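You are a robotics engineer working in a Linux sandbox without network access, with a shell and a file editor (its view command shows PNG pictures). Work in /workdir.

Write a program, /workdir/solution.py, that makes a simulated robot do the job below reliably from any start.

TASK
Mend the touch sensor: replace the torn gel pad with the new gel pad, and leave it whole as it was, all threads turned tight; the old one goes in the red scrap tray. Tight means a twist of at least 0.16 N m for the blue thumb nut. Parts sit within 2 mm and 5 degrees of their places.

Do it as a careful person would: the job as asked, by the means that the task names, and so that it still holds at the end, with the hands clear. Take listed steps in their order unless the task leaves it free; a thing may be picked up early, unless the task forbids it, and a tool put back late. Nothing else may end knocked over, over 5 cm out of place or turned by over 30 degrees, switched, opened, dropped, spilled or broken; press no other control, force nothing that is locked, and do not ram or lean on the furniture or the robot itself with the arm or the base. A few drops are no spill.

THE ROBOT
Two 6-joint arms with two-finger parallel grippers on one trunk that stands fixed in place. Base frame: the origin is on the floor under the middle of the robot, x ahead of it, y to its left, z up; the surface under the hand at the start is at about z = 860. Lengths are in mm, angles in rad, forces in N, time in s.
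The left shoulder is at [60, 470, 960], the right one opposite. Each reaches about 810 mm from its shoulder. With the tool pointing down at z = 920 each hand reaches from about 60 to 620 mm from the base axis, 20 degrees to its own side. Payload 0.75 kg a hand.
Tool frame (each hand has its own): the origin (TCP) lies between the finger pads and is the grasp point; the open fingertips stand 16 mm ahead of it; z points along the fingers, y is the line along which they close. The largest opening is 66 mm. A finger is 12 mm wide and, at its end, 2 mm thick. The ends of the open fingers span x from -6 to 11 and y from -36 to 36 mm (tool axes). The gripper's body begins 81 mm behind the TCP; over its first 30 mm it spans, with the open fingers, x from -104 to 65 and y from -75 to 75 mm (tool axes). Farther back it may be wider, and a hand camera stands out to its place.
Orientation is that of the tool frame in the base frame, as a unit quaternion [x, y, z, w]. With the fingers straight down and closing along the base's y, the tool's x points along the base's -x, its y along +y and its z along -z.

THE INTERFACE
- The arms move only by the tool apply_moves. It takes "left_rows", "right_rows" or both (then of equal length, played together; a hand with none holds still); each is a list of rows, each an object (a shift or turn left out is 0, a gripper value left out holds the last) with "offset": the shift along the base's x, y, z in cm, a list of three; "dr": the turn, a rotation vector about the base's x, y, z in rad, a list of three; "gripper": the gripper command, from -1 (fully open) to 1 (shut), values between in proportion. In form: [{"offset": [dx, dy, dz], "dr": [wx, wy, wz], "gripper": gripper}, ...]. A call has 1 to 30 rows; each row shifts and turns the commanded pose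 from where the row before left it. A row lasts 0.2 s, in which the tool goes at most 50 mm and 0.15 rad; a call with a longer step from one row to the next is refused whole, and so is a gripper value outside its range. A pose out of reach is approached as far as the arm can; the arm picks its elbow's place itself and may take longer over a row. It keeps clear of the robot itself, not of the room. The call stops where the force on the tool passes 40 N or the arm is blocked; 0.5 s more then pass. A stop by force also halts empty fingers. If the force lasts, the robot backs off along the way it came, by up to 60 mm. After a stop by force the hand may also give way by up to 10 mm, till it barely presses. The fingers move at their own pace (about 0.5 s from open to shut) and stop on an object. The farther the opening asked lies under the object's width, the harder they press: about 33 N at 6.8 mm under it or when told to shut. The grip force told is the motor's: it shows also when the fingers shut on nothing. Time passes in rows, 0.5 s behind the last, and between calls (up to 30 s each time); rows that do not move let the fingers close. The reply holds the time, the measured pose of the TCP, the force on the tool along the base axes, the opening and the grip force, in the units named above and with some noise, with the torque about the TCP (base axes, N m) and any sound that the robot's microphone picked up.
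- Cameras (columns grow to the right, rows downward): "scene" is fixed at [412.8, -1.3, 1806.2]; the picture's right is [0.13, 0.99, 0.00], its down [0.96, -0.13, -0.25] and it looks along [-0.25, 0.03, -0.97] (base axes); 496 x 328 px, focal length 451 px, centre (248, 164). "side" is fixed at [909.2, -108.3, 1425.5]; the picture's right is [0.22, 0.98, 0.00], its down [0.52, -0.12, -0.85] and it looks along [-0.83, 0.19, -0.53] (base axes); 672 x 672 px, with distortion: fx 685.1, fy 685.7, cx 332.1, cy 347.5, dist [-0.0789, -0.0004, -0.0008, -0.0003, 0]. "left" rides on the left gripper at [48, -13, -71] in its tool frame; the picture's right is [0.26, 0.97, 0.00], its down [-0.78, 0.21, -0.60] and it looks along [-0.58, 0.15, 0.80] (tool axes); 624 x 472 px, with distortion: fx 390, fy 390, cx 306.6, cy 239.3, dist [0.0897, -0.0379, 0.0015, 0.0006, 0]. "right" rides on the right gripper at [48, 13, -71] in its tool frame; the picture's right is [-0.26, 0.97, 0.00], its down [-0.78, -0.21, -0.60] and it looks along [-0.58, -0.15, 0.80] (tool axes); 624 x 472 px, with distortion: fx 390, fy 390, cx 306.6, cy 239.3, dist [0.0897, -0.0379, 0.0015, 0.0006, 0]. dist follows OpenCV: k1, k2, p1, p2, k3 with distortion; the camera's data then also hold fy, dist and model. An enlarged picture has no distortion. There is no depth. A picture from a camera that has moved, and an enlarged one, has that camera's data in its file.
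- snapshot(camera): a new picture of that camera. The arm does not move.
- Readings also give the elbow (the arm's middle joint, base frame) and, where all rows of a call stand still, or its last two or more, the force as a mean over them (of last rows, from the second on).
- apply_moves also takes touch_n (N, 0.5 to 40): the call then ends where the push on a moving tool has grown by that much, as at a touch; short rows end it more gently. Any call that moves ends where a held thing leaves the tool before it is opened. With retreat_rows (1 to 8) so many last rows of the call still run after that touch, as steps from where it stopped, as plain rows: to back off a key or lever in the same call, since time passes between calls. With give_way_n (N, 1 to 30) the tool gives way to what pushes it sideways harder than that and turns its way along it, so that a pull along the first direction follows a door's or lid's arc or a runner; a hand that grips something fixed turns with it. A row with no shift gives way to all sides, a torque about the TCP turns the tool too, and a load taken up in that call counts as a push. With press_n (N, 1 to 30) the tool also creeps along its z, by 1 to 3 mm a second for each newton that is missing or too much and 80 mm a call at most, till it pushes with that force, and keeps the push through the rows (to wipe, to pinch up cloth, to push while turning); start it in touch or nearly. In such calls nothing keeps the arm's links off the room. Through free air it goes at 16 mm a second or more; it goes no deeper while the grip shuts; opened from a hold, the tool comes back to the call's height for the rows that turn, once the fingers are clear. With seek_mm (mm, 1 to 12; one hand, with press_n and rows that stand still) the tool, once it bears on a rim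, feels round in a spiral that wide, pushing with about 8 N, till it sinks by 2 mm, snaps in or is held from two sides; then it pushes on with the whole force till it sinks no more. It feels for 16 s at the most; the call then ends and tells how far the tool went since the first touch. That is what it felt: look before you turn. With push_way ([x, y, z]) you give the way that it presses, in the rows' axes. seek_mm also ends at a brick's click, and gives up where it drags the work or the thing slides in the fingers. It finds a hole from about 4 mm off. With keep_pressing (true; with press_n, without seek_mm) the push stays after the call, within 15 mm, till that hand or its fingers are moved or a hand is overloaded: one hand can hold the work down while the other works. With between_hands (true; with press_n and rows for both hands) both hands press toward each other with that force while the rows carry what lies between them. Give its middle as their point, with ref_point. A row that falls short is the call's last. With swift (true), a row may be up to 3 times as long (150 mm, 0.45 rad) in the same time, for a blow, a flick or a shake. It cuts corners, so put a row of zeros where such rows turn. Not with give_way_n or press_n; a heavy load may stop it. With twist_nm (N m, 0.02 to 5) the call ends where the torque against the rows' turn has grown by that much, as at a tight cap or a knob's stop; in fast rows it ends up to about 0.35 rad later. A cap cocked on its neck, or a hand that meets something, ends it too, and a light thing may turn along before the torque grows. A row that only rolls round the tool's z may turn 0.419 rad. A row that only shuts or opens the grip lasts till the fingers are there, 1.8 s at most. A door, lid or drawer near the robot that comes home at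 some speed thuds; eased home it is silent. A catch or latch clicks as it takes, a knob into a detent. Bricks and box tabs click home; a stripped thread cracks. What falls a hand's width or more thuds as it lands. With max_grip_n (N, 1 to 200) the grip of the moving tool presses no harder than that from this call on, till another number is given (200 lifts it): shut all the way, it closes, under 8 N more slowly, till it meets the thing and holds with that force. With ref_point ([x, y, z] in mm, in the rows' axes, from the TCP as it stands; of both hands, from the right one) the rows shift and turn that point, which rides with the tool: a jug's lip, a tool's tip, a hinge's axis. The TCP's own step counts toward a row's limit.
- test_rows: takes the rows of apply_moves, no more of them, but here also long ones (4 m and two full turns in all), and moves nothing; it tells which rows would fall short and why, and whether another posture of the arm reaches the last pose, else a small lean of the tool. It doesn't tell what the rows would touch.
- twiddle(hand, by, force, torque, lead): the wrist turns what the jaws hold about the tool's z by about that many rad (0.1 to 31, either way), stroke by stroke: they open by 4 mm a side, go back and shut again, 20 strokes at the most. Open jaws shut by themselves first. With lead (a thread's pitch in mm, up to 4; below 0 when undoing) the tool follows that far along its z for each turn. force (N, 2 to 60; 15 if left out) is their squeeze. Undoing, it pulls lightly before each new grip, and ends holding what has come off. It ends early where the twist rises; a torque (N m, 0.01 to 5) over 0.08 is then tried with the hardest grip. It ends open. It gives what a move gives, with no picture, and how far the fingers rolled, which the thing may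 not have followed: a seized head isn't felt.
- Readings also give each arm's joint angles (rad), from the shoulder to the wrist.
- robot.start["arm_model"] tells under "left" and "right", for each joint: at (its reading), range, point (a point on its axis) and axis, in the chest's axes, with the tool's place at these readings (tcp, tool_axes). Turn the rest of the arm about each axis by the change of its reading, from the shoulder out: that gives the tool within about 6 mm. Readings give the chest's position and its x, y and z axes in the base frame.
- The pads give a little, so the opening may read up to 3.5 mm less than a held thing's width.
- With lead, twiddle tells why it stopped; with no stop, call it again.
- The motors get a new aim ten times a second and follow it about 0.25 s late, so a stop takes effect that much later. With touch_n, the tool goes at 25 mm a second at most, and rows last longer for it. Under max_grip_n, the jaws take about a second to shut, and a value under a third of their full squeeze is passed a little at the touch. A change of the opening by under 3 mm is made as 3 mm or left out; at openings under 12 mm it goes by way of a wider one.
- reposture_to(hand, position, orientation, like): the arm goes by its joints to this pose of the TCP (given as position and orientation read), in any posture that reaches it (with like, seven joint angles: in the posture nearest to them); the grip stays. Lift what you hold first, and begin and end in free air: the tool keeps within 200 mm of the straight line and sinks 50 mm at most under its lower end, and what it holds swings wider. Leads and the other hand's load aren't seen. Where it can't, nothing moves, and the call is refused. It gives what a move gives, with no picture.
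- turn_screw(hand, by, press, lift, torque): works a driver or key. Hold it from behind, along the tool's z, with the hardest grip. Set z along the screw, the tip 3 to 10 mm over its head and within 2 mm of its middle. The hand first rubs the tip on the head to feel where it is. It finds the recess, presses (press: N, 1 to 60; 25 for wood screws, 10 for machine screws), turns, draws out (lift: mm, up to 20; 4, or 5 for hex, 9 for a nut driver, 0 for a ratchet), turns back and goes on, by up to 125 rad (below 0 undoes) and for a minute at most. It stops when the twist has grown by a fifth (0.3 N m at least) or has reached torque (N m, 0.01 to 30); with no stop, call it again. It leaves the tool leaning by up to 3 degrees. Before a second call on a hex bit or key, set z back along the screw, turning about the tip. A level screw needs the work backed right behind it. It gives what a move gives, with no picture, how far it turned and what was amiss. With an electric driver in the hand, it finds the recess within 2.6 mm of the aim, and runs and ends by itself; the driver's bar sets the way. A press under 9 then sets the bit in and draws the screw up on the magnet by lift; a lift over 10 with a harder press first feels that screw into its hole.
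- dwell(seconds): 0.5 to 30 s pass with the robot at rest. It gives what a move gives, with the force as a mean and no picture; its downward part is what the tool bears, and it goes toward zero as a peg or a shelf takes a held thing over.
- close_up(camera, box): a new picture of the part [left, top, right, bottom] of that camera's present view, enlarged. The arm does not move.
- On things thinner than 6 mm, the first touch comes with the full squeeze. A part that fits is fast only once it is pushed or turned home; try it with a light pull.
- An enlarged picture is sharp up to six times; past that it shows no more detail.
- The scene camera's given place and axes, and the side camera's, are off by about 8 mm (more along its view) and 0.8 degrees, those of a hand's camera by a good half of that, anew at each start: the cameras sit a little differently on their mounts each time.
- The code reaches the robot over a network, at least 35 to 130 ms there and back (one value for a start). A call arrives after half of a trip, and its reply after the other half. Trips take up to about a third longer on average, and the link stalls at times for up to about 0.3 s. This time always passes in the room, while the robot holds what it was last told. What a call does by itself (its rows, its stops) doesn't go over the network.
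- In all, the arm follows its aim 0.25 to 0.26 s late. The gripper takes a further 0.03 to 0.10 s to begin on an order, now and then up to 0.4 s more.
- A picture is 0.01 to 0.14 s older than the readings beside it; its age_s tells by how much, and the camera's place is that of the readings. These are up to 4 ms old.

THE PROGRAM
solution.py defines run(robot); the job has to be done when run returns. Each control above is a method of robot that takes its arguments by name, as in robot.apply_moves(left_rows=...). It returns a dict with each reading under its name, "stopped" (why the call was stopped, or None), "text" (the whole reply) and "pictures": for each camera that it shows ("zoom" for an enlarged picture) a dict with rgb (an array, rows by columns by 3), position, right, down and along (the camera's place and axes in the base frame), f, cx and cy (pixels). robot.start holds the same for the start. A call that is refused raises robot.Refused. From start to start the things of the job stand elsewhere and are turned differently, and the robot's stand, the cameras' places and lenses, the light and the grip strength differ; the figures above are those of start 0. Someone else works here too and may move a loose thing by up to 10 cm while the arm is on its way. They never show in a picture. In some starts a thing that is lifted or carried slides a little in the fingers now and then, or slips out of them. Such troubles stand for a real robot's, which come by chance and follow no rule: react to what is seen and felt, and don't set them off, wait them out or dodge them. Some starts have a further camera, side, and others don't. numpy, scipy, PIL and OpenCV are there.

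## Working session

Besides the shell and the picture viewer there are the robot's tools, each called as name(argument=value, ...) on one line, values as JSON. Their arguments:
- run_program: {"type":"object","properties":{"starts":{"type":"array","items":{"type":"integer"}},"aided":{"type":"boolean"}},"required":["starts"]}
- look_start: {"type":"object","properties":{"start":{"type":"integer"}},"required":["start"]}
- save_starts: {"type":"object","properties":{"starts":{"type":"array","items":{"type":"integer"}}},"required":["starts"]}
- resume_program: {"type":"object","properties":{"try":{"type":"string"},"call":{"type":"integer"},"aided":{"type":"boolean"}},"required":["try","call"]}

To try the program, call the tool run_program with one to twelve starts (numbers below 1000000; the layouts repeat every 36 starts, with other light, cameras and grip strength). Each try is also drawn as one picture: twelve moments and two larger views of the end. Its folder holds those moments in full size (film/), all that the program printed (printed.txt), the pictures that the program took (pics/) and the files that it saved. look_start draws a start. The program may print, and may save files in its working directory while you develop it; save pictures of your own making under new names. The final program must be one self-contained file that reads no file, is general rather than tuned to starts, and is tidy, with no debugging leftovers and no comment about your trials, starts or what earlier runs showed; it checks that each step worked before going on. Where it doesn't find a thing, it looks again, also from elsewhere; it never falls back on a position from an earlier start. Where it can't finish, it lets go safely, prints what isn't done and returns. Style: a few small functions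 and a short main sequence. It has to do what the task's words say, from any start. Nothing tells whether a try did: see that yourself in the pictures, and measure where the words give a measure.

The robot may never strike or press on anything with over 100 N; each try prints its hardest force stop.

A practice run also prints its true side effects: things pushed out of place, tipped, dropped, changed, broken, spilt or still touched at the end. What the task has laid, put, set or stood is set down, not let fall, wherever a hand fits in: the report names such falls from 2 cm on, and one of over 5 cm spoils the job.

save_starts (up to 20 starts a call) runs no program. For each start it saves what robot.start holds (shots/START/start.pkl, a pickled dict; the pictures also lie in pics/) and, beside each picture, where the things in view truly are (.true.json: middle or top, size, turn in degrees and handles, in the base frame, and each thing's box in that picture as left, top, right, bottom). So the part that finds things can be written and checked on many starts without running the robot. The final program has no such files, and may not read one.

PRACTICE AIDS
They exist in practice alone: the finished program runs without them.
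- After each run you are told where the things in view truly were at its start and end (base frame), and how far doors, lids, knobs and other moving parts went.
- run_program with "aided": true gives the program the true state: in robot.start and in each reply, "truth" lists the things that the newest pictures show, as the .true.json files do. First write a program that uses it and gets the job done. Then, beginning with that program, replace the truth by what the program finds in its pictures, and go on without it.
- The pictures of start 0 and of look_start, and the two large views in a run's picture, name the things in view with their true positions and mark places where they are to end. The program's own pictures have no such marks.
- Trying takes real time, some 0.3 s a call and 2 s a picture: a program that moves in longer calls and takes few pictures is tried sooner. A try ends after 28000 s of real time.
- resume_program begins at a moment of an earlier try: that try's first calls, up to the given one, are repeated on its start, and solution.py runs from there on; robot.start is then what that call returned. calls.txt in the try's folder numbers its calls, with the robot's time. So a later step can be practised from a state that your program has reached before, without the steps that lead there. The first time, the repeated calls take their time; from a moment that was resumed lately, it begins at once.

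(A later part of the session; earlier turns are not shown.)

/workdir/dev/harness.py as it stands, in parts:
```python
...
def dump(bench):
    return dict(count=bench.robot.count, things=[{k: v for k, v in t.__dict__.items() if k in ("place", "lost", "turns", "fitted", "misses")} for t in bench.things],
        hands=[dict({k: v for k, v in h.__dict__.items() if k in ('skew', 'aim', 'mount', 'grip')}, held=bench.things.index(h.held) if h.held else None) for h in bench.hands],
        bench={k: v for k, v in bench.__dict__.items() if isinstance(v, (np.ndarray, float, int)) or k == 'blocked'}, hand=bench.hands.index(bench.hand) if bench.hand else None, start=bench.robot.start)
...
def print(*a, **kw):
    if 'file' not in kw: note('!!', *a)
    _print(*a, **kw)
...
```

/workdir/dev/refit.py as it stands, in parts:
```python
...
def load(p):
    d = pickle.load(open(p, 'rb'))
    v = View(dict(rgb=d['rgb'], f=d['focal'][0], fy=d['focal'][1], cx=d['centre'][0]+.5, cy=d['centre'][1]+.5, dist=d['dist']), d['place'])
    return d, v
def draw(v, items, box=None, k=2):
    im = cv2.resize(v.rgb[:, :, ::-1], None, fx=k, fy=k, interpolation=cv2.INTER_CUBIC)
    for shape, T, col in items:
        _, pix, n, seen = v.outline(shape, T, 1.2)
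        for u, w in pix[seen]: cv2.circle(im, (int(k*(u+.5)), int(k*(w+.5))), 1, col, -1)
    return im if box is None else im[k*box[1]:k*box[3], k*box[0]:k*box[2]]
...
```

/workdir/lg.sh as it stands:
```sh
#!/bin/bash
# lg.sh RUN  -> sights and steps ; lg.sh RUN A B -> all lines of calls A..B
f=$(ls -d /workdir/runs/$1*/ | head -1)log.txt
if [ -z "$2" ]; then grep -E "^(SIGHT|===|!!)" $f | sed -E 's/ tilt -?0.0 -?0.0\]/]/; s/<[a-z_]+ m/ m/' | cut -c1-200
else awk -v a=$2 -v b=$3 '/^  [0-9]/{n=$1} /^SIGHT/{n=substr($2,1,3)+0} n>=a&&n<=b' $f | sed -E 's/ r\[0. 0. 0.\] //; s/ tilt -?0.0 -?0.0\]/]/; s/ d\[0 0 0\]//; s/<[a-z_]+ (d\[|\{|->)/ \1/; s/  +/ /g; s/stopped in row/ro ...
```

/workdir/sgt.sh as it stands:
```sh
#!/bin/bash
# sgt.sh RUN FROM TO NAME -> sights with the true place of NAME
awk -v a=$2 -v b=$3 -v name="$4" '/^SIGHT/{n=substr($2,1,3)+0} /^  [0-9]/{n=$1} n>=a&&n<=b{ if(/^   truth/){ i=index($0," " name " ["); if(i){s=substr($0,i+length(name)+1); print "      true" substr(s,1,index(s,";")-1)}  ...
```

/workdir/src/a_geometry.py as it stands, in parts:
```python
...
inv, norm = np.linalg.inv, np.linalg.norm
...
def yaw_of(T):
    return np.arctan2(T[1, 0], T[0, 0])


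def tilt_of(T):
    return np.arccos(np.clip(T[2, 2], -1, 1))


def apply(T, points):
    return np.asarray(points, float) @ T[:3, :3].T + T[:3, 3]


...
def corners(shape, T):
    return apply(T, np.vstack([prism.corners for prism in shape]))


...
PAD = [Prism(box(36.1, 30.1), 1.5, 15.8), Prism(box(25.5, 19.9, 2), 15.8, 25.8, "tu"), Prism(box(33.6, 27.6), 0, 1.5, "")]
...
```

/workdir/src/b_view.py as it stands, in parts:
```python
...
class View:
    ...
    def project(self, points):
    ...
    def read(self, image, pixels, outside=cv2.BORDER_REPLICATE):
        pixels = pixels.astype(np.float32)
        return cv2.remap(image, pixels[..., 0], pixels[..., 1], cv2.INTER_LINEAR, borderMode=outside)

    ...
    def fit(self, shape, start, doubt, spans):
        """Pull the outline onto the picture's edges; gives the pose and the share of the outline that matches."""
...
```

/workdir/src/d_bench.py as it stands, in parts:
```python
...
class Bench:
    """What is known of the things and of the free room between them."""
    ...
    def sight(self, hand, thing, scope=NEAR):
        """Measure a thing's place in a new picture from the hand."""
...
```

```bash
cd /workdir && grep -nE "^(===|!! T)" runs/034_start146/log.txt | cut -c1-110 | head -30; ./sgt.sh 034_start146 380 560 "gel pad" | cut -c1-230 | head -50
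```

```text
1:=== STEP 0 find the things (call 0)
12:=== STEP 1 undo the first nut (call 13)
147:=== STEP 2 undo the second nut (call 135)
265:=== STEP 3 take the bezel off (call 243)
290:!! Trouble: TEST DROP bezel at [353.  316.3  24. ]
299:=== STEP 4 put the torn pad in the tray (call 274)
329:!! Trouble: TEST DROP torn pad at [335.1 -94.2  35.3]
342:=== STEP 5 fit the new pad (call 310)
370:!! Trouble: TEST DROP new pad at [419.4 151.4 139.9]
402:!! Trouble: the new pad is not where it was
428:!! Trouble: the fingers missed the new pad
482:!! Trouble: the new pad is not where it was
499:!! Trouble: the new pad is not where it was
563:!! Trouble: something is in the way of the new pad
572:!! Trouble: something is in the way of the new pad
581:!! Trouble: something is in the way of the new pad
589:!! Trouble: something is in the way of the new pad
598:!! Trouble: something is in the way of the new pad
600:=== END (call 539)
609:!! Trouble: something is in the way of the new pad
617:!! Trouble: something is in the way of the new pad
626:!! Trouble: something is in the way of the new pad
635:!! Trouble: something is in the way of the new pad
643:!! Trouble: something is in the way of the new pad
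651:!! Trouble: something is in the way of the new pad
659:!! Trouble: something is in the way of the new pad

!! Trouble: the fingers missed the new pad
392_new_pad look<rr m [0.38, 0.5, 0.55, 0.4, 0.95, 0.95, 0.54, 0.99] [494.1 524.5 18.0 yaw 28.4 tilt 27.2 -50.4] true [497.0, 509.0, 875.0] -148.0 90
397_new_pad rr<take m [0.72] [493.0 518.1 15.4 yaw 28.1 tilt 26.9 -50.6] true [497.0, 509.0, 875.0] -148.0 90
399_new_pad rr<take m [0.67] [493.3 517.9 14.8 yaw 27.7 tilt 26.6 -50.7] true [497.0, 509.0, 875.0] -148.0 90
418_new_pad set_down<park m [0.72, 0.4, 0.38, 0.73, 0.68, 0.63, 0.86] [325.2 224.3 32.7 yaw -49.8 tilt -41.9 37.1] true [315.0, 232.0, 875.0] 53.0 90
423_new_pad look<rr m [0.67, 0.38, 0.4, 0.29, 0.89, 0.86, 0.45, 1.0] [325.3 213.3 33.7 yaw 97.3 tilt -43.3 37.5] true [315.0, 232.0, 875.0] 53.0 90
428_new_pad rr<take m [0.42] [325.3 213.3 33.7 yaw 97.3 tilt -43.3 37.5] true [315.0, 232.0, 875.0] 53.0 90
!! Trouble: the new pad is not where it was
438_new_pad look<rr m [0.93, 0.47, 0.47, 0.29, 0.91, 0.91, 0.5, 0.62] [322.1 217.1 33.5 yaw -1.6 tilt -43.1 37.8] true [315.0, 232.0, 875.0] 53.0 90
443_new_pad rr<take m [0.49] [322.1 217.1 33.5 yaw -1.6 tilt -43.1 37.8] true [315.0, 232.0, 875.0] 53.0 90
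!! Trouble: the new pad is not where it was
453_new_pad look<rr m [0.66, 0.45, 0.44, 0.89, 0.89, 0.0] [332.5 219.2 16.7 yaw 48.9 tilt -43.2 37.7] true [315.0, 232.0, 875.0] 53.0 90
458_new_pad rr<take m [0.69] [327.4 225.6 14.5 yaw 48.1 tilt -42.6 38.3] true [315.0, 232.0, 875.0] 53.0 90
460_new_pad rr<take m [0.62] [327.1 225.1 14.4 yaw 48.0 tilt -42.6 38.3] true [315.0, 232.0, 875.0] 53.0 90
479_new_pad set_down<park m [0.74, 0.42, 0.77, 0.75, 0.78] [344.3 225.1 21.6 yaw 52.5 tilt -41.7 36.1] true [329.0, 232.0, 875.0] 53.0 90
482_new_pad look<rr m [0.76] [342.0 223.2 24.4 yaw 53.0 tilt -41.9 35.7] true [329.0, 232.0, 875.0] 53.0 90
485_new_pad rr<take m [0.53] [340.7 223.6 25.2 yaw 54.4 tilt -42.8 34.6] true [329.0, 232.0, 875.0] 53.0 90
!! Trouble: something is in the way of the new pad
!! Trouble: something is in the way of the new pad
!! Trouble: something is in the way of the new pad
!! Trouble: something is in the way of the new pad
!! Trouble: something is in the way of the new pad
!! Trouble: something is in the way of the new pad
!! Trouble: something is in the way of the new pad
```

```bash
cd /workdir && cat > /tmp/v2.py <<'EOF'
exec(open('/workdir/dev/refit.py').read())
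ims=[]
for p in sys.argv[1:]:
    d,v=load('runs/'+p+'.pkl')
    ok=[f for f in d['fits'] if len(f['starts'])]
    f=max(ok,key=lambda f:f['match']); v.place=f['place']; v.free=f['free']
    u,w=v.project(apply(f['T'],[0,0,13])[None])[0].astype(int); u=np.clip(u,75,624-75); w=np.clip(w,75,472-75)
    a=draw(v,[],box=(u-75,w-75,u+75,w+75),k=2); b=draw(v,[(PAD,f['T'],(0,0,255))],box=(u-75,w-75,u+75,w+75),k=2)
    cv2.putText(b,p.split('/')[1][:4]+f"{f['match']:.2f}",(4,16),0,.5,(0,255,255))
    ims.append(np.vstack([a,b]))
cv2.imwrite('t.png',np.hstack(ims))
EOF
python3 /tmp/v2.py 034_start146/{392,423,453,460,482}_new_pad; ./lg.sh 034_start146 485 503 230 | cut -c1-230
```

```text
SIGHT 485_new_pad reach_round<take<fetch m [0.53] [340.7 223.6 25.2 yaw 54.4 tilt -42.8 34.6] moved [-1.3 0.3 0.8] skew [-2.9 -0.5 0. ]
 truth sensor bo [413.0, 106.0, 900.0] -124.0 0; gel pad [329.0, 232.0, 875.0] 53.0 90; bezel [354.0, 313.0, 864.0] -23.0 0; blue thum [429.0, 271.0, 866.0] -138.0 0; blue thum [322.0, 151.0, 866.0] 148.0 0; torn gel [343.0, -125.
 486 t774 l glide<reach_round d[ -0.5 0.2 -24.1] -> p[332. 227.8 42.4] z[15.1 6.3] q0.38 f[ 1. -0.3 2.9] tz0.03 w49.0 g0.0 
 487 t775 l glide<reach_round d[ -0.6 0. -11.5] -> p[331.6 228.1 30.8] z[15. 6.4] q0.40 f[ 1. -0.8 1.7] tz0.07 w49.0 g0.1 
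 488 t776 l glide<reach_round d[-0.3 -0.2 -5.7] -> p[331.9 227.6 24.4] z[15. 6.4] q0.41 f[0.7 0.1 2.2] tz0.05 w49.0 g0.0 
 489 t776 l glide<reach_round d[-0.5 0.2 -3.5] -> p[332.1 227.6 21.2] z[15. 6.5] q0.41 f[ 0.5 -0.2 2.6] tz0.08 w49.0 g0.0 
 490 t777 l glide<reach_round d[-0.7 0.2 0. ] -> p[331.6 228.2 20.5] z[15. 6.5] q0.42 f[0.6 0.5 2.2] tz0.06 w49.0 g0.1 
 491 t778 l reach_round<take d[0. 0. 2.] -> p[331.4 228.5 20.2] z[14.9 6.5] q0.42 f[ 1. -1. 0.7] tz-0.01 w49.0 g0.2 
 492 t779 l jaws<shut_on<reach_round{'max_grip_n': 200} -> p[331.4 228.7 20.2] z[15. 6.5] q0.42 f[ 0. -0.1 2.4] tz0.02 w37.1 g32.5 
 493 t781 l take<fetch d[ 0. 0. 35.] -> p[328.9 231.1 46.5] z[14.2 7.5] q0.38 f[ 0. -0.4 -3. ] tz-0.04 w37.1 g33.1 
 494 t783 l move<travel d[ 6.3 -0.9 -17.8] r[ 1.3 20.3 -1.5] -> p[333.8 228.8 36.4] z[-5.1 7.9] q0.05 f[-3. 3.5 -0.4] tz-0.01 w37.1 g33.1 
 495 t784 l glide<set_down d[ 1. 1. -5.8] -> p[336. 228.7 33.3] z[-5. 7.7] q0.05 f[-0.6 0.7 0.1] tz0.02 w37.1 g32.8 
 496 t784 l glide<set_down d[-0.5 1.1 -4.3] -> p[337.4 228.4 30.4] z[-4.8 7.5] q0.05 f[ 1.5 -1.2 2.7] tz0.02 w37.1 g33.4 
 497 t785 l glide<set_down d[-1.5 1.3 0. ] -> p[335.7 230. 28.1] z[-5. 7.7] q0.05 f[ 1.8 -1.6 1.1] tz-0.01 w37.1 g32.8 
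 498 t786 l glide<set_down d[-0.3 0.2 -2.3] -> p[334.9 230.8 26. ] z[-5. 7.7] q0.05 f[ 1. -0.8 2.1] tz0.01 w37.1 g33.6 
 499 t787 l touch_down<set_down d[ 0. 0. -33.3]{'touch_n': 5} -> p[335.4 230.6 23.5] z[-4.7 7.3] q0.05 f[ 1.9 -0.9 1.7] tz-0.01 w37.1 g32.9 row 4 the force on the tool changed by as much as was asked; the commanded pose now lies o
 500 t789 l touch_down<set_down d[ 0. 0. -30.8]{'touch_n': 5} -> p[335.5 231. 23.5] z[-4.6 7.6] q0.06 f[0.7 0.1 0.1] tz-0.01 w37.1 g33.0 row 4 the force on the tool changed by as much as was asked; the commanded pose now lies on t
!! Trouble: something is in the way of the new pad
 502 t792 l move<rise d[ 0. 0. 107.5] r[0.3 0.3 0.7] -> p[336.2 229.7 123. ] z[-6.5 9.3] q0.04 f[-1. -0.3 -2.7] tz-0.03 w37.1 g32.9 
```

View /workdir/t.png

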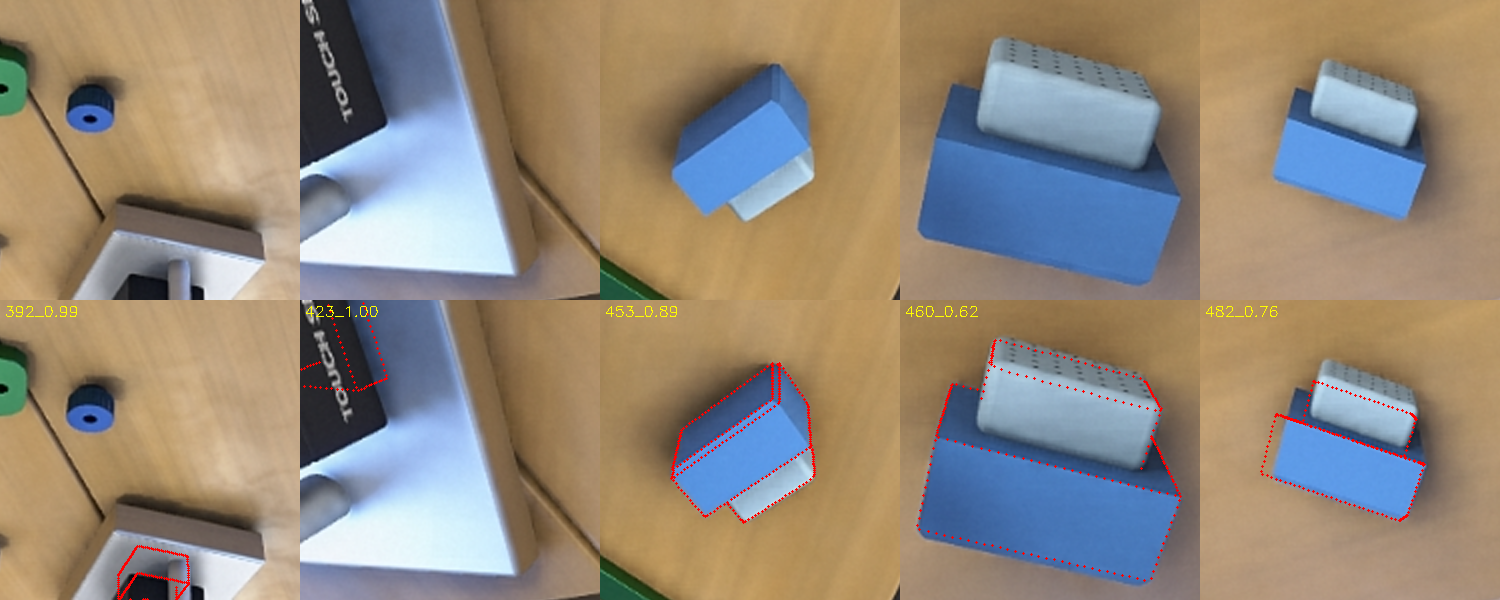

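```bash
cd /workdir && cat /tmp/u12.py; ./sgt.sh 034_start150 0 9999 "gel pad" | grep -E "new_pad|Trouble" | cut -c1-200 | head -40
```

```text
exec(open('/workdir/dev/refit.py').read())
import json,time,types
cv2.setNumThreads(1)
S=pickle.load(open('/tmp/padset.pkl','rb'))
S=[o for i,o in enumerate(S) if (o[0][14:17] in('124','152') and o[0][18:21]>'382') or i%4==0][int(sys.argv[1])::2]
B={}
def bench_for(run,step):
    k=pickle.load(open(f'{run}/ck{step}.pkl','rb')); b=Bench(types.SimpleNamespace(start=k['start'])); b.__dict__.update(k['bench'])
    for t,d in zip(b.things,k['things']): t.__dict__.update(d)
    if run not in B:
        k1=pickle.load(open(f'{run}/ck1.pkl','rb')); b1=Bench(types.SimpleNamespace(start=k['start'])); b1.__dict__.update(k1['bench'])
        for t,d in zip(b1.things,k1['things']): t.__dict__.update(d)
        sc=sorted(glob.glob(f'{run}/pics/*scene.png')); f=sc[1]; pic=json.load(open(f[:-4]+'.json')); pic['rgb']=cv2.imread(f)[:,:,::-1].copy()
        b1.map_room(View(pic,shifted(camera_place(pic),b1.scene_error))); B[run]=b1.clutter
    b.clutter=B[run]; return b
for p,inside,t in S:
    d,v=load(p); run=p.rsplit('/',1)[0]; b=bench_for(run,4 if d['thing']=='torn pad' else 5)
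    v.place=d['fits'][-1]['place']; v.free=d['fits'][0]['free'].copy(); v.tool=d['tool']
    th=b.old if d['thing']=='torn pad' else b.new; th.fitted=False; th.lost=True; th.place=d['fits'][0]['starts'][0]
    b.see_held=lambda hand: v; t0=time.time()
    try: b.sight(None,th,b.WIDE); e=apply(th.place,[0,0,13])-t['centre']; r=f"{'OK   ' if norm(e)<22 and abs(np.degrees(tilt_of(th.place))-t['tilt'])<12 else 'near ' if norm(e)<25 else 'WRONG'} {e.round()} tilt {np.degrees(tilt_of(th.place)):.0f}/{t['tilt']}"
    except Mishap: r='none'
    print(p[14:-4],'in ' if inside else 'out',r,f'{time.time()-t0:.0f}s',flush=True)
!! Trouble: TEST DROP torn pad at [446. -205.9 131.4]
323_new_pad look<rr m [0.98] [428.1 172.5 2.5 yaw 156.2] true [431.0, 174.0, 873.0] -23.0 0
328_new_pad rr<take m [0.9] [428.7 173.7 1.9 yaw 157.0] true [431.0, 174.0, 873.0] -23.0 0
346_new_pad set_down<park m [0.96] [309.6 31.6 2.6 yaw 165.3] true [312.0, 31.0, 873.0] -15.0 0
352_new_pad look<rr m [1.0] [311.5 29.0 2.5 yaw 164.1] true [312.0, 31.0, 873.0] -15.0 0
357_new_pad rr<take m [0.97] [312.8 29.9 2.5 yaw 163.8] true [312.0, 31.0, 873.0] -15.0 0
!! Trouble: TEST DROP new pad at [314.8 31.2 124. ]
376_new_pad look<hunt m [0.07, 0.6, 0.59, 0.97, 0.97, 0.58, 0.87] [357.0 107.6 18.0 yaw -23.4 tilt -22.8 -52.6] true [351.0, 99.0, 875.0] -22.0 90
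378_new_pad look<hunt m [0.92, 0.51, 0.51, 0.92, 0.92, 0.06] [355.4 107.6 18.9 yaw -23.7 tilt -23.0 -52.5] true [351.0, 99.0, 875.0] -22.0 90
381_new_pad look<rr m [0.92] [355.5 107.7 18.7 yaw -23.9 tilt -23.2 -52.4] true [351.0, 99.0, 875.0] -22.0 90
385_new_pad rr<take m [0.75] [356.5 108.6 17.6 yaw -23.9 tilt -23.2 -52.4] true [351.0, 99.0, 875.0] -22.0 90
404_new_pad set_down<park m [0.81, 0.82, 0.0] [449.2 -377.9 -2.8 yaw -86.7 tilt 35.1 8.5] true [437.0, -376.0, 875.0] -74.0 90
407_new_pad look<rr m [0.46, 0.45, 0.45, 0.81, 0.8, 0.0] [447.4 -371.7 16.5 yaw -75.4 tilt -55.4 -14.5] true [437.0, -376.0, 875.0] -74.0 90
410_new_pad rr<take m [0.85] [449.2 -376.6 14.6 yaw -76.0 tilt -55.6 -13.9] true [437.0, -376.0, 875.0] -74.0 90
430_new_pad set_down<park m [0.38, 0.4, 0.95, 0.56] [446.8 -89.3 21.8 yaw -45.2 tilt -38.3 -37.4] true [440.0, -97.0, 875.0] -44.0 114
434_new_pad look<rr m [0.96] [446.5 -90.1 22.7 yaw -44.8 tilt -37.9 -37.9] true [440.0, -97.0, 875.0] -44.0 114
437_new_pad rr<take m [0.96] [447.2 -89.8 21.2 yaw -45.5 tilt -38.3 -37.6] true [440.0, -97.0, 875.0] -44.0 114
457_new_pad set_down<park m [0.8, 0.39, 0.81, 0.45, 0.0] [403.4 -391.2 27.1 yaw -153.7 tilt -10.9 56.2] true [396.0, -380.0, 875.0] -167.0 90
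461_new_pad look<rr m [0.63, 0.57, 0.35, 0.84, 0.69, 0.51, 0.0] [397.3 -394.7 22.0 yaw -169.6 tilt -11.0 53.3] true [396.0, -380.0, 875.0] -167.0 90
464_new_pad rr<take m [0.45] [397.3 -394.7 22.0 yaw -169.6 tilt -11.0 53.3] true [396.0, -380.0, 875.0] -167.0 90
!! Trouble: the new pad is not where it was
474_new_pad look<rr m [0.48, 0.46, 0.84, 0.48, 0.52, 0.94] [397.5 -389.3 22.4 yaw -90.7 tilt -10.1 50.1] true [396.0, -380.0, 875.0] -167.0 90
479_new_pad rr<take m [0.22] [397.5 -389.3 22.4 yaw -90.7 tilt -10.1 50.1] true [396.0, -380.0, 875.0] -167.0 90
!! Trouble: the new pad is not where it was
489_new_pad look<rr m [0.56, 0.46, 0.85, 0.28] [399.4 -391.6 17.0 yaw -168.6 tilt -11.4 56.2] true [396.0, -380.0, 875.0] -167.0 90
494_new_pad rr<take m [0.91] [395.0 -394.1 11.6 yaw -168.8 tilt -11.2 56.2] true [396.0, -380.0, 875.0] -167.0 90
514_new_pad set_down<park m [0.4, 0.36, 0.93, 0.5] [447.9 -86.9 21.5 yaw -45.6 tilt -38.5 -37.3] true [441.0, -94.0, 875.0] -44.0 114
518_new_pad look<rr m [0.96] [447.4 -87.6 22.1 yaw -45.6 tilt -38.3 -37.6] true [441.0, -94.0, 875.0] -44.0 114
521_new_pad rr<take m [0.97] [448.0 -87.3 21.1 yaw -46.2 tilt -38.7 -37.2] true [441.0, -94.0, 875.0] -44.0 114
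542_new_pad set_down<park m [0.8, 0.38, 0.8, 0.41, 0.0] [404.0 -390.1 26.8 yaw -160.5 tilt -10.5 56.3] true [397.0, -378.0, 875.0] -167.0 90
546_new_pad look<rr m [0.61, 0.59, 0.6, 0.83, 0.77, 0.37, 0.0] [397.3 -392.9 22.4 yaw -171.0 tilt -10.4 53.4] true [397.0, -378.0, 875.0] -167.0 90
549_new_pad rr<take m [0.37] [397.3 -392.9 22.4 yaw -171.0 tilt -10.4 53.4] true [397.0, -378.0, 875.0] -167.0 90
!! Trouble: the new pad is not where it was
559_new_pad look<rr m [0.49, 0.47, 0.53, 0.83, 0.49, 0.53, 0.95] [399.6 -391.4 17.6 yaw -168.8 tilt -11.1 56.2] true [397.0, -378.0, 875.0] -167.0 90
564_new_pad rr<take m [0.88] [395.8 -392.5 11.7 yaw -169.9 tilt -10.1 56.4] true [397.0, -378.0, 875.0] -167.0 90
568_new_pad rr<take m [0.86] [395.9 -393.0 11.8 yaw -168.9 tilt -11.0 56.2] true [397.0, -378.0, 875.0] -167.0 90
587_new_pad set_down<park m [0.39, 0.38, 0.86, 0.75, 0.45] [449.4 -87.0 21.2 yaw -45.4 tilt -38.2 -37.6] true [442.0, -94.0, 875.0] -44.0 114
591_new_pad look<rr m [0.97] [449.0 -87.6 21.1 yaw -45.5 tilt -38.4 -37.8] true [442.0, -94.0, 875.0] -44.0 114
594_new_pad rr<take m [0.96] [449.9 -87.2 20.9 yaw -45.8 tilt -38.5 -37.7] true [442.0, -94.0, 875.0] -44.0 114
614_new_pad set_down<park m [0.79, 0.38, 0.0, 0.8, 0.46, 0.0] [405.0 -390.7 27.0 yaw -164.7 tilt -10.2 56.4] true [398.0, -379.0, 875.0] -168.0 90
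```

```bash
cd /workdir && ./sgt.sh 034_start141 270 340 "torn gel " | cut -c1-200 | head -24; ./lg.sh 034_start141 288 330 170 | grep -v truth | head -40
```

```text
274_sensor look<rr m [0.84] [357.3 174.8 0.9 yaw 103.6] true [359.0, 175.0, 923.0] -78.0 0
279_sensor rr<take m [0.86] [358.8 176.1 1.2 yaw 103.8] true [359.0, 175.0, 923.0] -78.0 0
!! Trouble: TEST DROP torn pad at [359. 177.4 138.3]
298_torn_pad look<hunt m [0.6, 0.8, 0.47, 0.78] [362.9 187.2 73.6 yaw -77.8 tilt -9.2 20.5] true [695.0, 260.0, 15.0] 75.0 90
302_torn_pad look<rr m [0.47, 0.24, 0.45, 0.73, 0.91, 0.66] [330.3 173.6 41.5 yaw -177.3 tilt 52.9 12.6] true [695.0, 260.0, 15.0] 75.0 90
305_torn_pad look<rr m [0.59, 0.88, 0.69] [330.3 173.6 41.5 yaw -177.3 tilt 52.9 12.6] true [695.0, 260.0, 15.0] 75.0 90
!! Trouble: the torn pad is not where it was
309_torn_pad look<hunt m [0.6, 0.84, 0.64] [330.3 173.6 41.5 yaw -177.3 tilt 52.9 12.6] true [695.0, 260.0, 15.0] 75.0 90
312_torn_pad look<hunt m [0.52, 0.89, 0.56] [330.3 173.6 41.5 yaw -177.3 tilt 52.9 12.6] true [695.0, 260.0, 15.0] 75.0 90
318_torn_pad look<hunt m [0.15, 0.89, 0.49] [440.3 173.6 41.5 yaw -177.3 tilt 52.9 12.6] true [695.0, 260.0, 15.0] 75.0 90
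321_torn_pad look<hunt m [0.17, 0.32, 0.48, 0.97, 0.63] [440.3 173.6 41.5 yaw -177.3 tilt 52.9 12.6] true [695.0, 260.0, 15.0] 75.0 90
324_torn_pad look<hunt m [0.25, 0.18, 0.42, 0.94, 0.88] [408.1 251.4 41.5 yaw -177.3 tilt 52.9 12.6] true [695.0, 260.0, 15.0] 75.0 90
327_torn_pad look<hunt m [0.16, 0.28, 0.23, 0.39, 0.5, 0.43, 0.72, 0.87, 0.53] [540.7 600.3 6.5 yaw -104.9 tilt -55.4 14.7] true [695.0, 260.0, 15.0] 75.0 90
329_torn_pad look<hunt m [0.19, 0.0, 0.6, 0.78, 0.0] [540.7 600.3 6.5 yaw -104.9 tilt -55.4 14.7] true [695.0, 260.0, 15.0] 75.0 90
332_torn_pad look<hunt m [0.37, 0.58, 0.77, 0.92] [330.3 283.6 41.5 yaw -177.3 tilt 52.9 12.6] true [695.0, 260.0, 15.0] 75.0 90
335_torn_pad look<hunt m [0.14, 0.39] [330.3 283.6 41.5 yaw -177.3 tilt 52.9 12.6] true [695.0, 260.0, 15.0] 75.0 90
338_torn_pad look<hunt m [0.35, 0.94, 0.0, 0.71] [330.3 63.6 41.5 yaw -177.3 tilt 52.9 12.6] true [695.0, 260.0, 15.0] 75.0 90
 288 t376 l roll<travel d[0. 0. 0.] r[ 3.6 -0.1 90.1] -> p[359.8 177.2 136.9] z[-3.4 1.3] q1.01 f[ 0.7 -0.3 -0.6] tz0.02 w28.8 g32.8 
 289 t377 l roll<travel -> p[359.6 176.9 137.1] z[-3.5 1.3] q1.02 f[-0.5 1.5 -2.1] tz0.02 w34.7 g0.2 
 290 t378 l roll<travel -> p[359. 177.4 138.3] z[-3.6 1.3] q1.02 f[-1.7 1.6 -2.1] tz-0.03 w0.0 g25.8 heard: thud
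!! Trouble: TEST DROP torn pad at [359. 177.4 138.3]
 292 t380 l jaws<open_up<recover{'max_grip_n': 200} -> p[359.9 176.5 138.4] z[-3.4 1.1] q1.02 f[ 0.1 -0.8 -0.9] tz0.02 w13.0 g0.1 
 293 t382 l open_up<recover d[ 1.8 -1.4 34.9] -> p[361.4 175.5 176.5] z[-3. 0.8] q1.02 f[-2.9 3.1 -1.6] tz-0.04 w13.0 g0.1 
 294 t383 l jaws<open_up -> p[361.2 174.8 175.8] z[-3.1 0.6] q1.02 f[-1.2 1.3 -0.9] tz0.03 w65.8 g0.1 
 296 t386 l roll<travel d[0. 0. 0.] r[ -4.2 0.1 -106.5] -> p[362.1 175.9 177.4] z[-2.8 0.8] q-0.83 f[-3.5 4.5 -2. ] tz0.05 w65.8 g0.0 
 297 t387 l move<travel d[ -3. 26.4 -42.4] r[-1.3 -1.9 2.3] -> p[359.6 199.9 130.3] z[-1.7 -0.1] q-0.84 f[ 4.9 -5.3 0.9] tz0.01 w65.8 g0.0 
SIGHT 298_torn_pad look_over<hunt<recover m [0.6, 0.8, 0.47, 0.78] [362.9 187.2 73.6 yaw -77.8 tilt -9.2 20.5] moved [ 3.8 9.9 73.6] skew [ 1.2 0.6 -0. ]
!! cpu 4.6 before jaws<reach_round<take
 299 t393 l jaws<reach_round -> p[359.2 200.3 130.5] z[-1.7 -0.1] q-0.84 f[ 3.2 -3.5 0.6] tz0.00 w65.8 g0.1 
 300 t394 l roll<travel d[0. 0. 0.] r[ 0.6 2.4 106.4] -> p[359.9 200.5 129.5] z[-1.3 -0.1] q1.01 f[ 2.5 -2.3 0. ] tz0.02 w65.8 g0.0 
 301 t395 l move<travel d[-21.4 -18.5 5.5] r[ 0. 0. -4.3] -> p[339. 183.4 133. ] z[-1.7 0.1] q1.02 f[ 2.3 -2. -2.2] tz-0.04 w65.8 g0.1 
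SIGHT 302_torn_pad look_over<reach_round<take m [0.47, 0.24, 0.45, 0.73, 0.91, 0.66] [330.3 173.6 41.5 yaw -177.3 tilt 52.9 12.6] moved [-32.6 -13.6 -32.1] skew [ 1.2 0.6
!! cpu 10.4 before roll<travel<look_over
 303 t408 l roll<travel d[0. 0. 0.] r[ -0.7 -2.2 -100.2] -> p[338.1 183.4 134.8] z[-1.5 0. ] q-0.73 f[ 2. -1.4 -1.3] tz-0.01 w65.8 g0.1 
 304 t409 l move<travel d[-9. 15.2 0.2] r[0. 0. 0.8] -> p[329.5 196.6 135.1] z[-1.7 -0.1] q-0.74 f[ 4.1 -4.9 0.8] tz-0.03 w65.8 g0.0 
SIGHT 305_torn_pad look_over<reach_round<take m [0.59, 0.88, 0.69] [330.3 173.6 41.5 yaw -177.3 tilt 52.9 12.6] moved [0. 0. 0.] skew [ 1.2 0.6 -0. ]
!! Trouble: the torn pad is not where it was
 308 t412 l move<travel d[-0.3 1.8 -0.2] -> p[328.9 198.3 135.7] z[-1.7 -0.1] q-0.74 f[ 3.4 -3.5 1.9] tz-0.01 w65.8 g0.0 
SIGHT 309_torn_pad look_over<hunt<recover m [0.6, 0.84, 0.64] [330.3 173.6 41.5 yaw -177.3 tilt 52.9 12.6] moved [0. 0. 0.] skew [ 1.2 0.6 -0. ]
 310 t415 l roll<travel d[0. 0. 0.] r[ 1.3 4. 184.8] -> p[328.8 199.2 136.1] z[-1.6 0.1] q2.48 f[ 2.5 -2.4 -0.4] tz-0.03 w65.8 g0.1 
 311 t417 l move<travel d[ 2.7 -50.6 -1.1] r[ 0. 0. -4.8] -> p[331.3 149.9 140.4] z[-1.3 -0.4] q2.49 f[-3.4 3.9 -1.5] tz0.00 w65.8 g0.1 
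SIGHT 312_torn_pad look_over<hunt<recover m [0.52, 0.89, 0.56] [330.3 173.6 41.5 yaw -177.3 tilt 52.9 12.6] moved [0. 0. 0.] skew [ 1.2 0.6 -0. ]
 313 t419 l roll<travel d[0. 0. 0.] r[ -1.3 -3. -142.6] -> p[331.5 149.7 139.7] z[-1.1 -0.5] q0.01 f[ 1.7 -1.4 1.8] tz0.00 w65.8 g0.0 
 314 t423 l move<travel d[-71.5 320.3 114.3] r[ 0. 0. 49.8] -> p[260.7 468.2 253.5] z[-0.6 -1.1] q0.00 f[ 1.4 -0.8 -1.3] tz-0.01 w65.8 g0.0 
 316 t424 l roll<travel d[0. 0. 0.] r[ 0.5 -1.1 -51.9] -> p[260.4 468.2 254.9] z[-0.4 -1.2] q-0.90 f[-0.5 0.1 -2.3] tz0.00 w65.8 g0.1 
 317 t428 l move<travel d[ 178.7 -269.6 -119.9] r[ 0.1 0. -35.4] -> p[437.3 201.6 134.7] z[-1. -0.7] q-0.90 f[-4.9 3. -2.5] tz-0.02 w65.8 g0.1 
SIGHT 318_torn_pad look_over<hunt<recover m [0.15, 0.89, 0.49] [440.3 173.6 41.5 yaw -177.3 tilt 52.9 12.6] moved [0. 0. 0.] skew [ 1.2 0.6 -0. ]
 319 t430 l roll<travel d[0. 0. 0.] r[ 0.6 4.1 184.1] -> p[438.9 200.1 133.4] z[-0.9 -0.9] q2.30 f[-0.4 0.2 -0.6] tz0.02 w65.8 g0.1 
 320 t432 l move<travel d[ 2.6 -51.5 1.6] r[ 0. 0.1 -4.2] -> p[440.9 148.7 135.3] z[-1. -0.5] q2.32 f[-5.5 4.6 -1.7] tz-0.02 w65.8 g0.0 
SIGHT 321_torn_pad look_over<hunt<recover m [0.17, 0.32, 0.48, 0.97, 0.63] [440.3 173.6 41.5 yaw -177.3 tilt 52.9 12.6] moved [0. 0. 0.] skew [ 1.2 0.6 -0. ]
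!! cpu 5.6 before roll<travel<look_over
 322 t440 l roll<travel d[0. 0. 0.] r[ -1. -4.3 -191. ] -> p[440.9 148.2 134.8] z[-1.3 -0.6] q-1.01 f[ 2.5 -1.1 1.2] tz-0.02 w65.8 g0.1 
 323 t442 l move<travel d[-34. 128.2 0.2] r[ 0. 0.1 11.1] -> p[408.3 275.6 130.3] z[-1.9 -0.5] q-1.02 f[ 5.3 -3.3 1.3] tz-0.01 w65.8 g0.0 
SIGHT 324_torn_pad look_over<hunt<recover m [0.25, 0.18, 0.42, 0.94, 0.88] [408.1 251.4 41.5 yaw -177.3 tilt 52.9 12.6] moved [0. 0. 0.] skew [ 1.2 0.6 -0. ]
!! cpu 14.2 before roll<travel<look_over
 325 t458 l roll<travel d[0. 0. 0.] r[ 0.2 4.3 185.9] -> p[407.4 276.6 130.3] z[-1.7 -0.4] q2.22 f[ 0.5 0. -1.3] tz0.03 w65.8 g0.1 
 326 t460 l move<travel d[ 1.9 -50.2 4.7] r[ 0.1 0. -6. ] -> p[408.1 229.1 141.6] z[-0.9 -0.8] q2.23 f[-3.3 3.2 -2.3] tz-0.01 w65.8 g0.0 
```

```bash
cd /workdir && ./lg.sh 034_start150 381 430 200 | grep -vE "truth|glide|jaws|cpu" | sed -E 's/ f\[[^]]*\] tz[-0-9.]+//; s/ moved .*skew[^]]*\]//' | cut -c1-170
```

```text
SIGHT 381_new_pad look_over<reach_round<take m [0.92] [355.5 107.7 18.7 yaw -23.9 tilt -23.2 -52.4]
 383 t566 r move<travel d[21.9 46.6 1.9] r[13. -4.8 -0.3] -> p[346.8 95.6 123.4] z[10. 25.8] q-0.10 w49.0 g0.1 
 384 t568 r move<travel d[ 3.2 -0.5 -75.6] r[-6.1 3.1 0.2] -> p[350.1 93.3 47. ] z[ 7.2 20.3] q-0.10 w49.0 g0.1 
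SIGHT 385_new_pad reach_round<take<fetch m [0.75] [356.5 108.6 17.6 yaw -23.9 tilt -23.2 -52.4]
 391 t574 r reach_round<take d[0. 0. 2.] -> p[351.8 95.8 14.3] z[ 7.6 20.6] q-0.11 w49.0 g0.1 
 393 t577 r take<fetch d[ 0. 0. 35.] -> p[350. 93.3 32.6] z[ 6.7 19.4] q-0.10 w35.0 g33.8 
 394 t579 r move<rise d[ 0. 0. 98.4] r[ 6.6 -4. 0.6] -> p[352.4 97.5 124.4] z[ 9.9 25. ] q-0.11 w35.0 g33.2 
 395 t583 r move<travel d[ 79.9 -476.5 0.6] r[ -5.6 7.3 -52.8] -> p[ 433.2 -377.8 146.7] z[19.5 5.8] q-0.03 w35.0 g32.9 
 396 t585 r move<travel d[ -0.9 -1.2 -118.8] r[ 0. -0.1 0. ] -> p[ 428.4 -378.7 35.5] z[20.2 6. ] q-0.05 w35.0 g33.0 
 400 t590 r touch_down<set_down d[ 0. 0. -32.5]{'touch_n': 5} -> p[ 435.5 -378.8 11.6] z[21. 6.3] q-0.06 w35.0 g33.7 row 7 the force on the tool changed by as much as was
 402 t592 r open_up<let_go d[-12.6 -2.7 32.5] -> p[ 419.8 -382.5 37.4] z[19.7 5.8] q-0.04 w47.9 g0.0 
SIGHT 404_new_pad set_down<park<fetch m [0.81, 0.82, 0.0] [449.2 -377.9 -2.8 yaw -86.7 tilt 35.1 8.5]
 406 t602 r move<travel d[ 3.8 2.6 94.6] r[-3. 22.1 -9.8] -> p[ 425.4 -378.7 138.2] z[-0.2 1.1] q0.15 w65.7 g0.0 
SIGHT 407_new_pad look_over<reach_round<take m [0.46, 0.45, 0.45, 0.81, 0.8, 0.0] [447.4 -371.7 16.5 yaw -75.4 tilt -55.4 -14.5]
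 409 t616 r move<travel d[ 4.9 2.7 -93.3] r[ 5.6 -37.1 10. ] -> p[ 431.3 -375.1 44. ] z[33. 9.8] q-0.15 w49.0 g0.0 
SIGHT 410_new_pad reach_round<take<fetch m [0.85] [449.2 -376.6 14.6 yaw -76.0 tilt -55.6 -13.9]
 416 t622 r reach_round<take d[0. 0. 2.] -> p[ 433.4 -380.7 9.2] z[33.8 10. ] q-0.50 w49.0 g0.0 
 418 t626 r take<fetch d[ 0. 0. 35.] -> p[ 429.6 -383.3 34.6] z[32.8 9.5] q-0.23 w35.0 g32.7 
 419 t629 r move<rise d[ 0. 0. 96.4] r[-0.9 0.8 0.6] -> p[ 432.1 -383.1 131. ] z[31.7 9.3] q-0.12 w35.0 g32.8 
 420 t632 r move<travel d[ 24. 303.2 -6. ] r[-11.9 24.6 30.4] -> p[457.1 -79.2 128. ] z[4.9 8.3] q-0.04 w35.0 g32.7 
 421 t633 r move<travel d[ -1. -0.7 -98.6] r[-6.5 6.5 0.2] -> p[456.6 -79.8 34.4] z[-1.6 2.4] q-0.05 w35.0 g33.1 
 424 t637 r touch_down<set_down d[ 0. 0. -33.3]{'touch_n': 5} -> p[456. -80.7 17.4] z[-1.7 2.2] q-0.05 w35.0 g32.6 row 7 the force on the tool changed by as much as was a
 425 t638 r touch_down<set_down d[ 0. 0. -24.]{'touch_n': 5} -> p[455.3 -81.6 15.4] z[-1.8 2. ] q-0.05 w35.0 g33.0 row 4 the force on the tool changed by as much as was a
 426 t640 r touch_down<set_down d[ 0. 0. -22.]{'touch_n': 5} -> p[455.2 -81.7 15. ] z[-1.8 2. ] q-0.05 w35.0 g32.7 row 4 the force on the tool changed by as much as was a
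 428 t643 r open_up<let_go d[ 0.7 -0.2 35. ] -> p[455.1 -81.7 45.3] z[-2.4 1.5] q-0.05 w47.9 g0.1 
SIGHT 430_new_pad set_down<park<fetch m [0.38, 0.4, 0.95, 0.56] [446.8 -89.3 21.8 yaw -45.2 tilt -38.3 -37.4]
```

```bash
cd /workdir && cat > /tmp/v3.py <<'EOF'
exec(open('/workdir/dev/refit.py').read())
import json,time,types
cv2.setNumThreads(1)
S=[]
for p in sorted(glob.glob('runs/03[34]_start*/[0-9]*_pad.pkl')):
    d,v=load(p)
    if not d['fits'] or abs(d['fits'][0]['shifts']).max()<26 or d['held']: continue
    t=[t for t in d['truth'] if t['name']=={'new pad':'gel pad','torn pad':'torn gel pad'}[d['thing']]]
    if not t or t[0]['tilt']<60 or not 860<t[0]['centre'][2]<890: continue
    u,w=v.project(np.array([t[0]['centre']]))[0]
    if 60<u<560 and 50<w<300 and norm(d['tool'][:2,3]-t[0]['centre'][:2])<70: S.append((p,t[0]))
seen=set(); U=[]
for p,t in S:
    d,v=load(p); key=(p[:17],tuple(np.round(np.array(t['centre'])/12)),round(yaw_of(d['tool'])*2),round(d['tool'][2,3]/50))
    if key not in seen: seen.add(key); U.append((p,t))
pickle.dump(U,open('/tmp/lying.pkl','wb')); print(len(S),len(U))
EOF
python3 /tmp/v3.py
cat > /tmp/v4.py <<'EOF'
exec(open('/workdir/dev/refit.py').read())
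import json,time,types
cv2.setNumThreads(1)
S=pickle.load(open('/tmp/lying.pkl','rb'))[int(sys.argv[1])::2]
if len(sys.argv)>2: exec(open(sys.argv[2]).read())
def bench_for(run,step):
    k=pickle.load(open(f'{run}/ck{step}.pkl','rb')); b=Bench(types.SimpleNamespace(start=k['start'])); b.__dict__.update(k['bench'])
    for t,d in zip(b.things,k['things']): t.__dict__.update(d)
    if '033' in run: b.clutter=np.zeros(b.CELLS)
    return b
for p,t in S:
    d,v=load(p); run=p.rsplit('/',1)[0]; b=bench_for(run,4 if d['thing']=='torn pad' else 5)
    v.place=d['fits'][-1]['place']; v.free=d['fits'][0]['free'].copy(); v.tool=d['tool']
    th=b.old if d['thing']=='torn pad' else b.new; th.fitted=False; th.lost=True; th.place=d['fits'][0]['starts'][0]
    b.see_held=lambda hand: v; t0=time.time()
    try:
        b.sight(None,th,b.WIDE); T=th.place; e=apply(T,[0,0,13])-t['centre']; dy=(np.degrees(yaw_of(T))-t['yaw']+90)%180-90; dt=np.degrees(tilt_of(T))-t['tilt']
        m=v.fit(PAD,T,[.1]*3+[.001]*3,(2,))[1]
        r=f"{'OK   ' if norm(e)<16 and abs(dt)<7 and (abs(dy)<8 or abs(T[2,0])>.7) and abs(e[2])<7 else 'near ' if norm(e)<25 else 'WRONG'} {e.round()} dtilt {dt:.0f}/{t['tilt']} dyaw {dy:.0f} xz {T[2,0]:.1f} foot {corners(PAD,T)[:,2].min()-860:.0f} m {m:.2f}"
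    except Mishap: r='none'
    print(p[5:8],p[14:-8],r,f'{time.time()-t0:.0f}s',flush=True)
EOF
(python3 /tmp/v4.py 0 > /tmp/a0.txt & python3 /tmp/v4.py 1 > /tmp/a1.txt; wait); sort /tmp/a0.txt /tmp/a1.txt
```

```text
74 48
033 146/401_new near  [-3.  2.  7.] dtilt 1/90 dyaw -51 xz 1.0 foot 4 m 0.72 22s
033 146/408_new OK    [2. 6. 0.] dtilt 0/90 dyaw -4 xz -0.0 foot 0 m 0.93 23s
033 146/425_new OK    [ 3.  6. -0.] dtilt 1/90 dyaw -4 xz -0.0 foot -0 m 0.90 22s
033 150/340_new OK    [-2. -1.  3.] dtilt -0/114 dyaw 0 xz 0.9 foot 2 m 0.90 22s
033 150/343_new OK    [-4. -1.  4.] dtilt 0/114 dyaw 0 xz 0.9 foot 3 m 0.86 22s
033 150/372_new OK    [-2.  1.  3.] dtilt -0/90 dyaw -64 xz 1.0 foot 3 m 0.84 17s
033 150/396_new OK    [-11.   1.   3.] dtilt 4/90 dyaw 45 xz 1.0 foot 2 m 0.74 29s
033 150/399_new near  [-15.  -3.  15.] dtilt 5/90 dyaw -35 xz 1.0 foot 14 m 0.90 15s
033 150/402_new OK    [-14.   1.  -1.] dtilt 4/90 dyaw 46 xz 1.0 foot -2 m 0.91 20s
033 150/406_new near  [-17.  -5.  12.] dtilt 4/90 dyaw -32 xz 1.0 foot 11 m 0.89 20s
033 150/434_new OK    [-5.  3.  0.] dtilt 2/90 dyaw -79 xz 1.0 foot -1 m 0.86 12s
033 150/442_new near  [-13.   9.  -2.] dtilt 2/90 dyaw -75 xz -1.0 foot -3 m 0.88 14s
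033 150/449_new near  [-18.   8.   0.] dtilt 22/90 dyaw -27 xz -0.9 foot -1 m 0.87 18s
033 150/452_new OK    [-10.  10.  -1.] dtilt 1/90 dyaw -85 xz -1.0 foot -2 m 0.80 16s
033 150/456_new OK    [-12.   9.  -1.] dtilt 2/90 dyaw -77 xz -1.0 foot -2 m 0.84 6s
033 150/495_new OK    [-11.   9.  -1.] dtilt 3/114 dyaw -12 xz -0.9 foot -2 m 0.95 17s
033 150/499_new OK    [-10.   8.   3.] dtilt 3/114 dyaw -12 xz -0.9 foot 1 m 0.90 18s
033 150/568_new OK    [-5.  3.  1.] dtilt 2/90 dyaw -70 xz -1.0 foot 0 m 0.85 17s
033 150/643_new WRONG [  53. -117.  -13.] dtilt 21/114 dyaw -62 xz -0.6 foot -16 m 0.74 8s
033 150/648_new OK    [-11.  10.  -1.] dtilt 3/114 dyaw -12 xz -0.9 foot -3 m 0.97 7s
033 150/652_new OK    [-9.  8.  3.] dtilt 3/114 dyaw -12 xz -0.9 foot 2 m 0.92 22s
034 124/446_torn OK    [-4. -6.  4.] dtilt 0/90 dyaw -51 xz 1.0 foot 4 m 0.87 21s
034 124/450_torn OK    [ 1. -2.  2.] dtilt 1/90 dyaw 20 xz 1.0 foot 2 m 0.73 28s
034 124/477_torn OK    [-0. -2.  4.] dtilt 1/114 dyaw 1 xz 0.9 foot 7 m 0.75 16s
034 146/350_new near  [ 4. -8. 12.] dtilt 5/90 dyaw 45 xz 1.0 foot 8 m 0.76 15s
034 146/354_new OK    [-2. -0.  2.] dtilt 0/90 dyaw -4 xz -0.0 foot 2 m 0.97 8s
034 146/392_new OK    [3. 4. 3.] dtilt -0/90 dyaw -4 xz -0.0 foot 3 m 0.96 22s
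034 146/418_new near  [ 1.  1. 15.] dtilt 12/90 dyaw 77 xz -1.0 foot 11 m 0.73 23s
034 146/423_new near  [  1. -10.  19.] dtilt -2/90 dyaw 44 xz -1.0 foot 15 m 0.88 22s
034 146/438_new near  [-3. -6. 18.] dtilt 1/90 dyaw -55 xz -1.0 foot 15 m 0.91 22s
034 146/453_new OK    [ 8. -4.  2.] dtilt -0/90 dyaw -4 xz 0.0 foot 2 m 0.89 15s
034 146/479_new near  [6. 1. 3.] dtilt 16/90 dyaw -0 xz 0.2 foot -1 m 0.69 15s
034 146/482_new near  [-2.  4. 16.] dtilt 2/90 dyaw -4 xz -0.0 foot 16 m 0.82 22s
034 146/616_new OK    [-1.  1.  1.] dtilt -1/90 dyaw -5 xz -0.0 foot -0 m 0.81 23s
034 150/378_new OK    [-1. -3.  4.] dtilt 1/90 dyaw -2 xz -0.0 foot 4 m 0.90 12s
034 150/404_new near  [20.  0. -8.] dtilt -51/90 dyaw -13 xz 0.1 foot -14 m 0.82 8s
034 150/407_new OK    [-2.  1.  2.] dtilt -0/90 dyaw -1 xz 0.0 foot 1 m 0.78 11s
034 150/430_new OK    [-2. -1.  2.] dtilt -3/114 dyaw -1 xz -0.0 foot 2 m 0.95 9s
034 150/434_new OK    [-2. -2.  3.] dtilt -3/114 dyaw -1 xz 0.0 foot 3 m 0.96 6s
034 150/457_new near  [ 5.  2. 13.] dtilt -2/90 dyaw 13 xz 1.0 foot 7 m 0.80 14s
034 150/461_new near  [-1. -3.  3.] dtilt 18/90 dyaw -3 xz 0.1 foot 2 m 0.84 17s
034 150/474_new near  [-1.  2. 13.] dtilt -27/90 dyaw 76 xz 0.9 foot 6 m 0.84 17s
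034 150/489_new OK    [1. 1. 2.] dtilt -0/90 dyaw -2 xz 0.0 foot 2 m 0.85 6s
034 150/587_new OK    [-1. -1.  2.] dtilt -3/114 dyaw -1 xz -0.0 foot 1 m 0.85 12s
034 150/631_new near  [ 2. -3. -2.] dtilt 14/90 dyaw 1 xz 0.1 foot -5 m 0.73 12s
034 150/659_new near  [ 4.  4. 21.] dtilt 10/90 dyaw 29 xz 0.9 foot 15 m 0.80 17s
034 150/698_new OK    [-1. -1.  0.] dtilt -1/90 dyaw -3 xz 0.0 foot -0 m 0.83 5s
034 150/701_new OK    [-2.  0.  1.] dtilt -0/90 dyaw -2 xz 0.0 foot 1 m 0.85 12s
```

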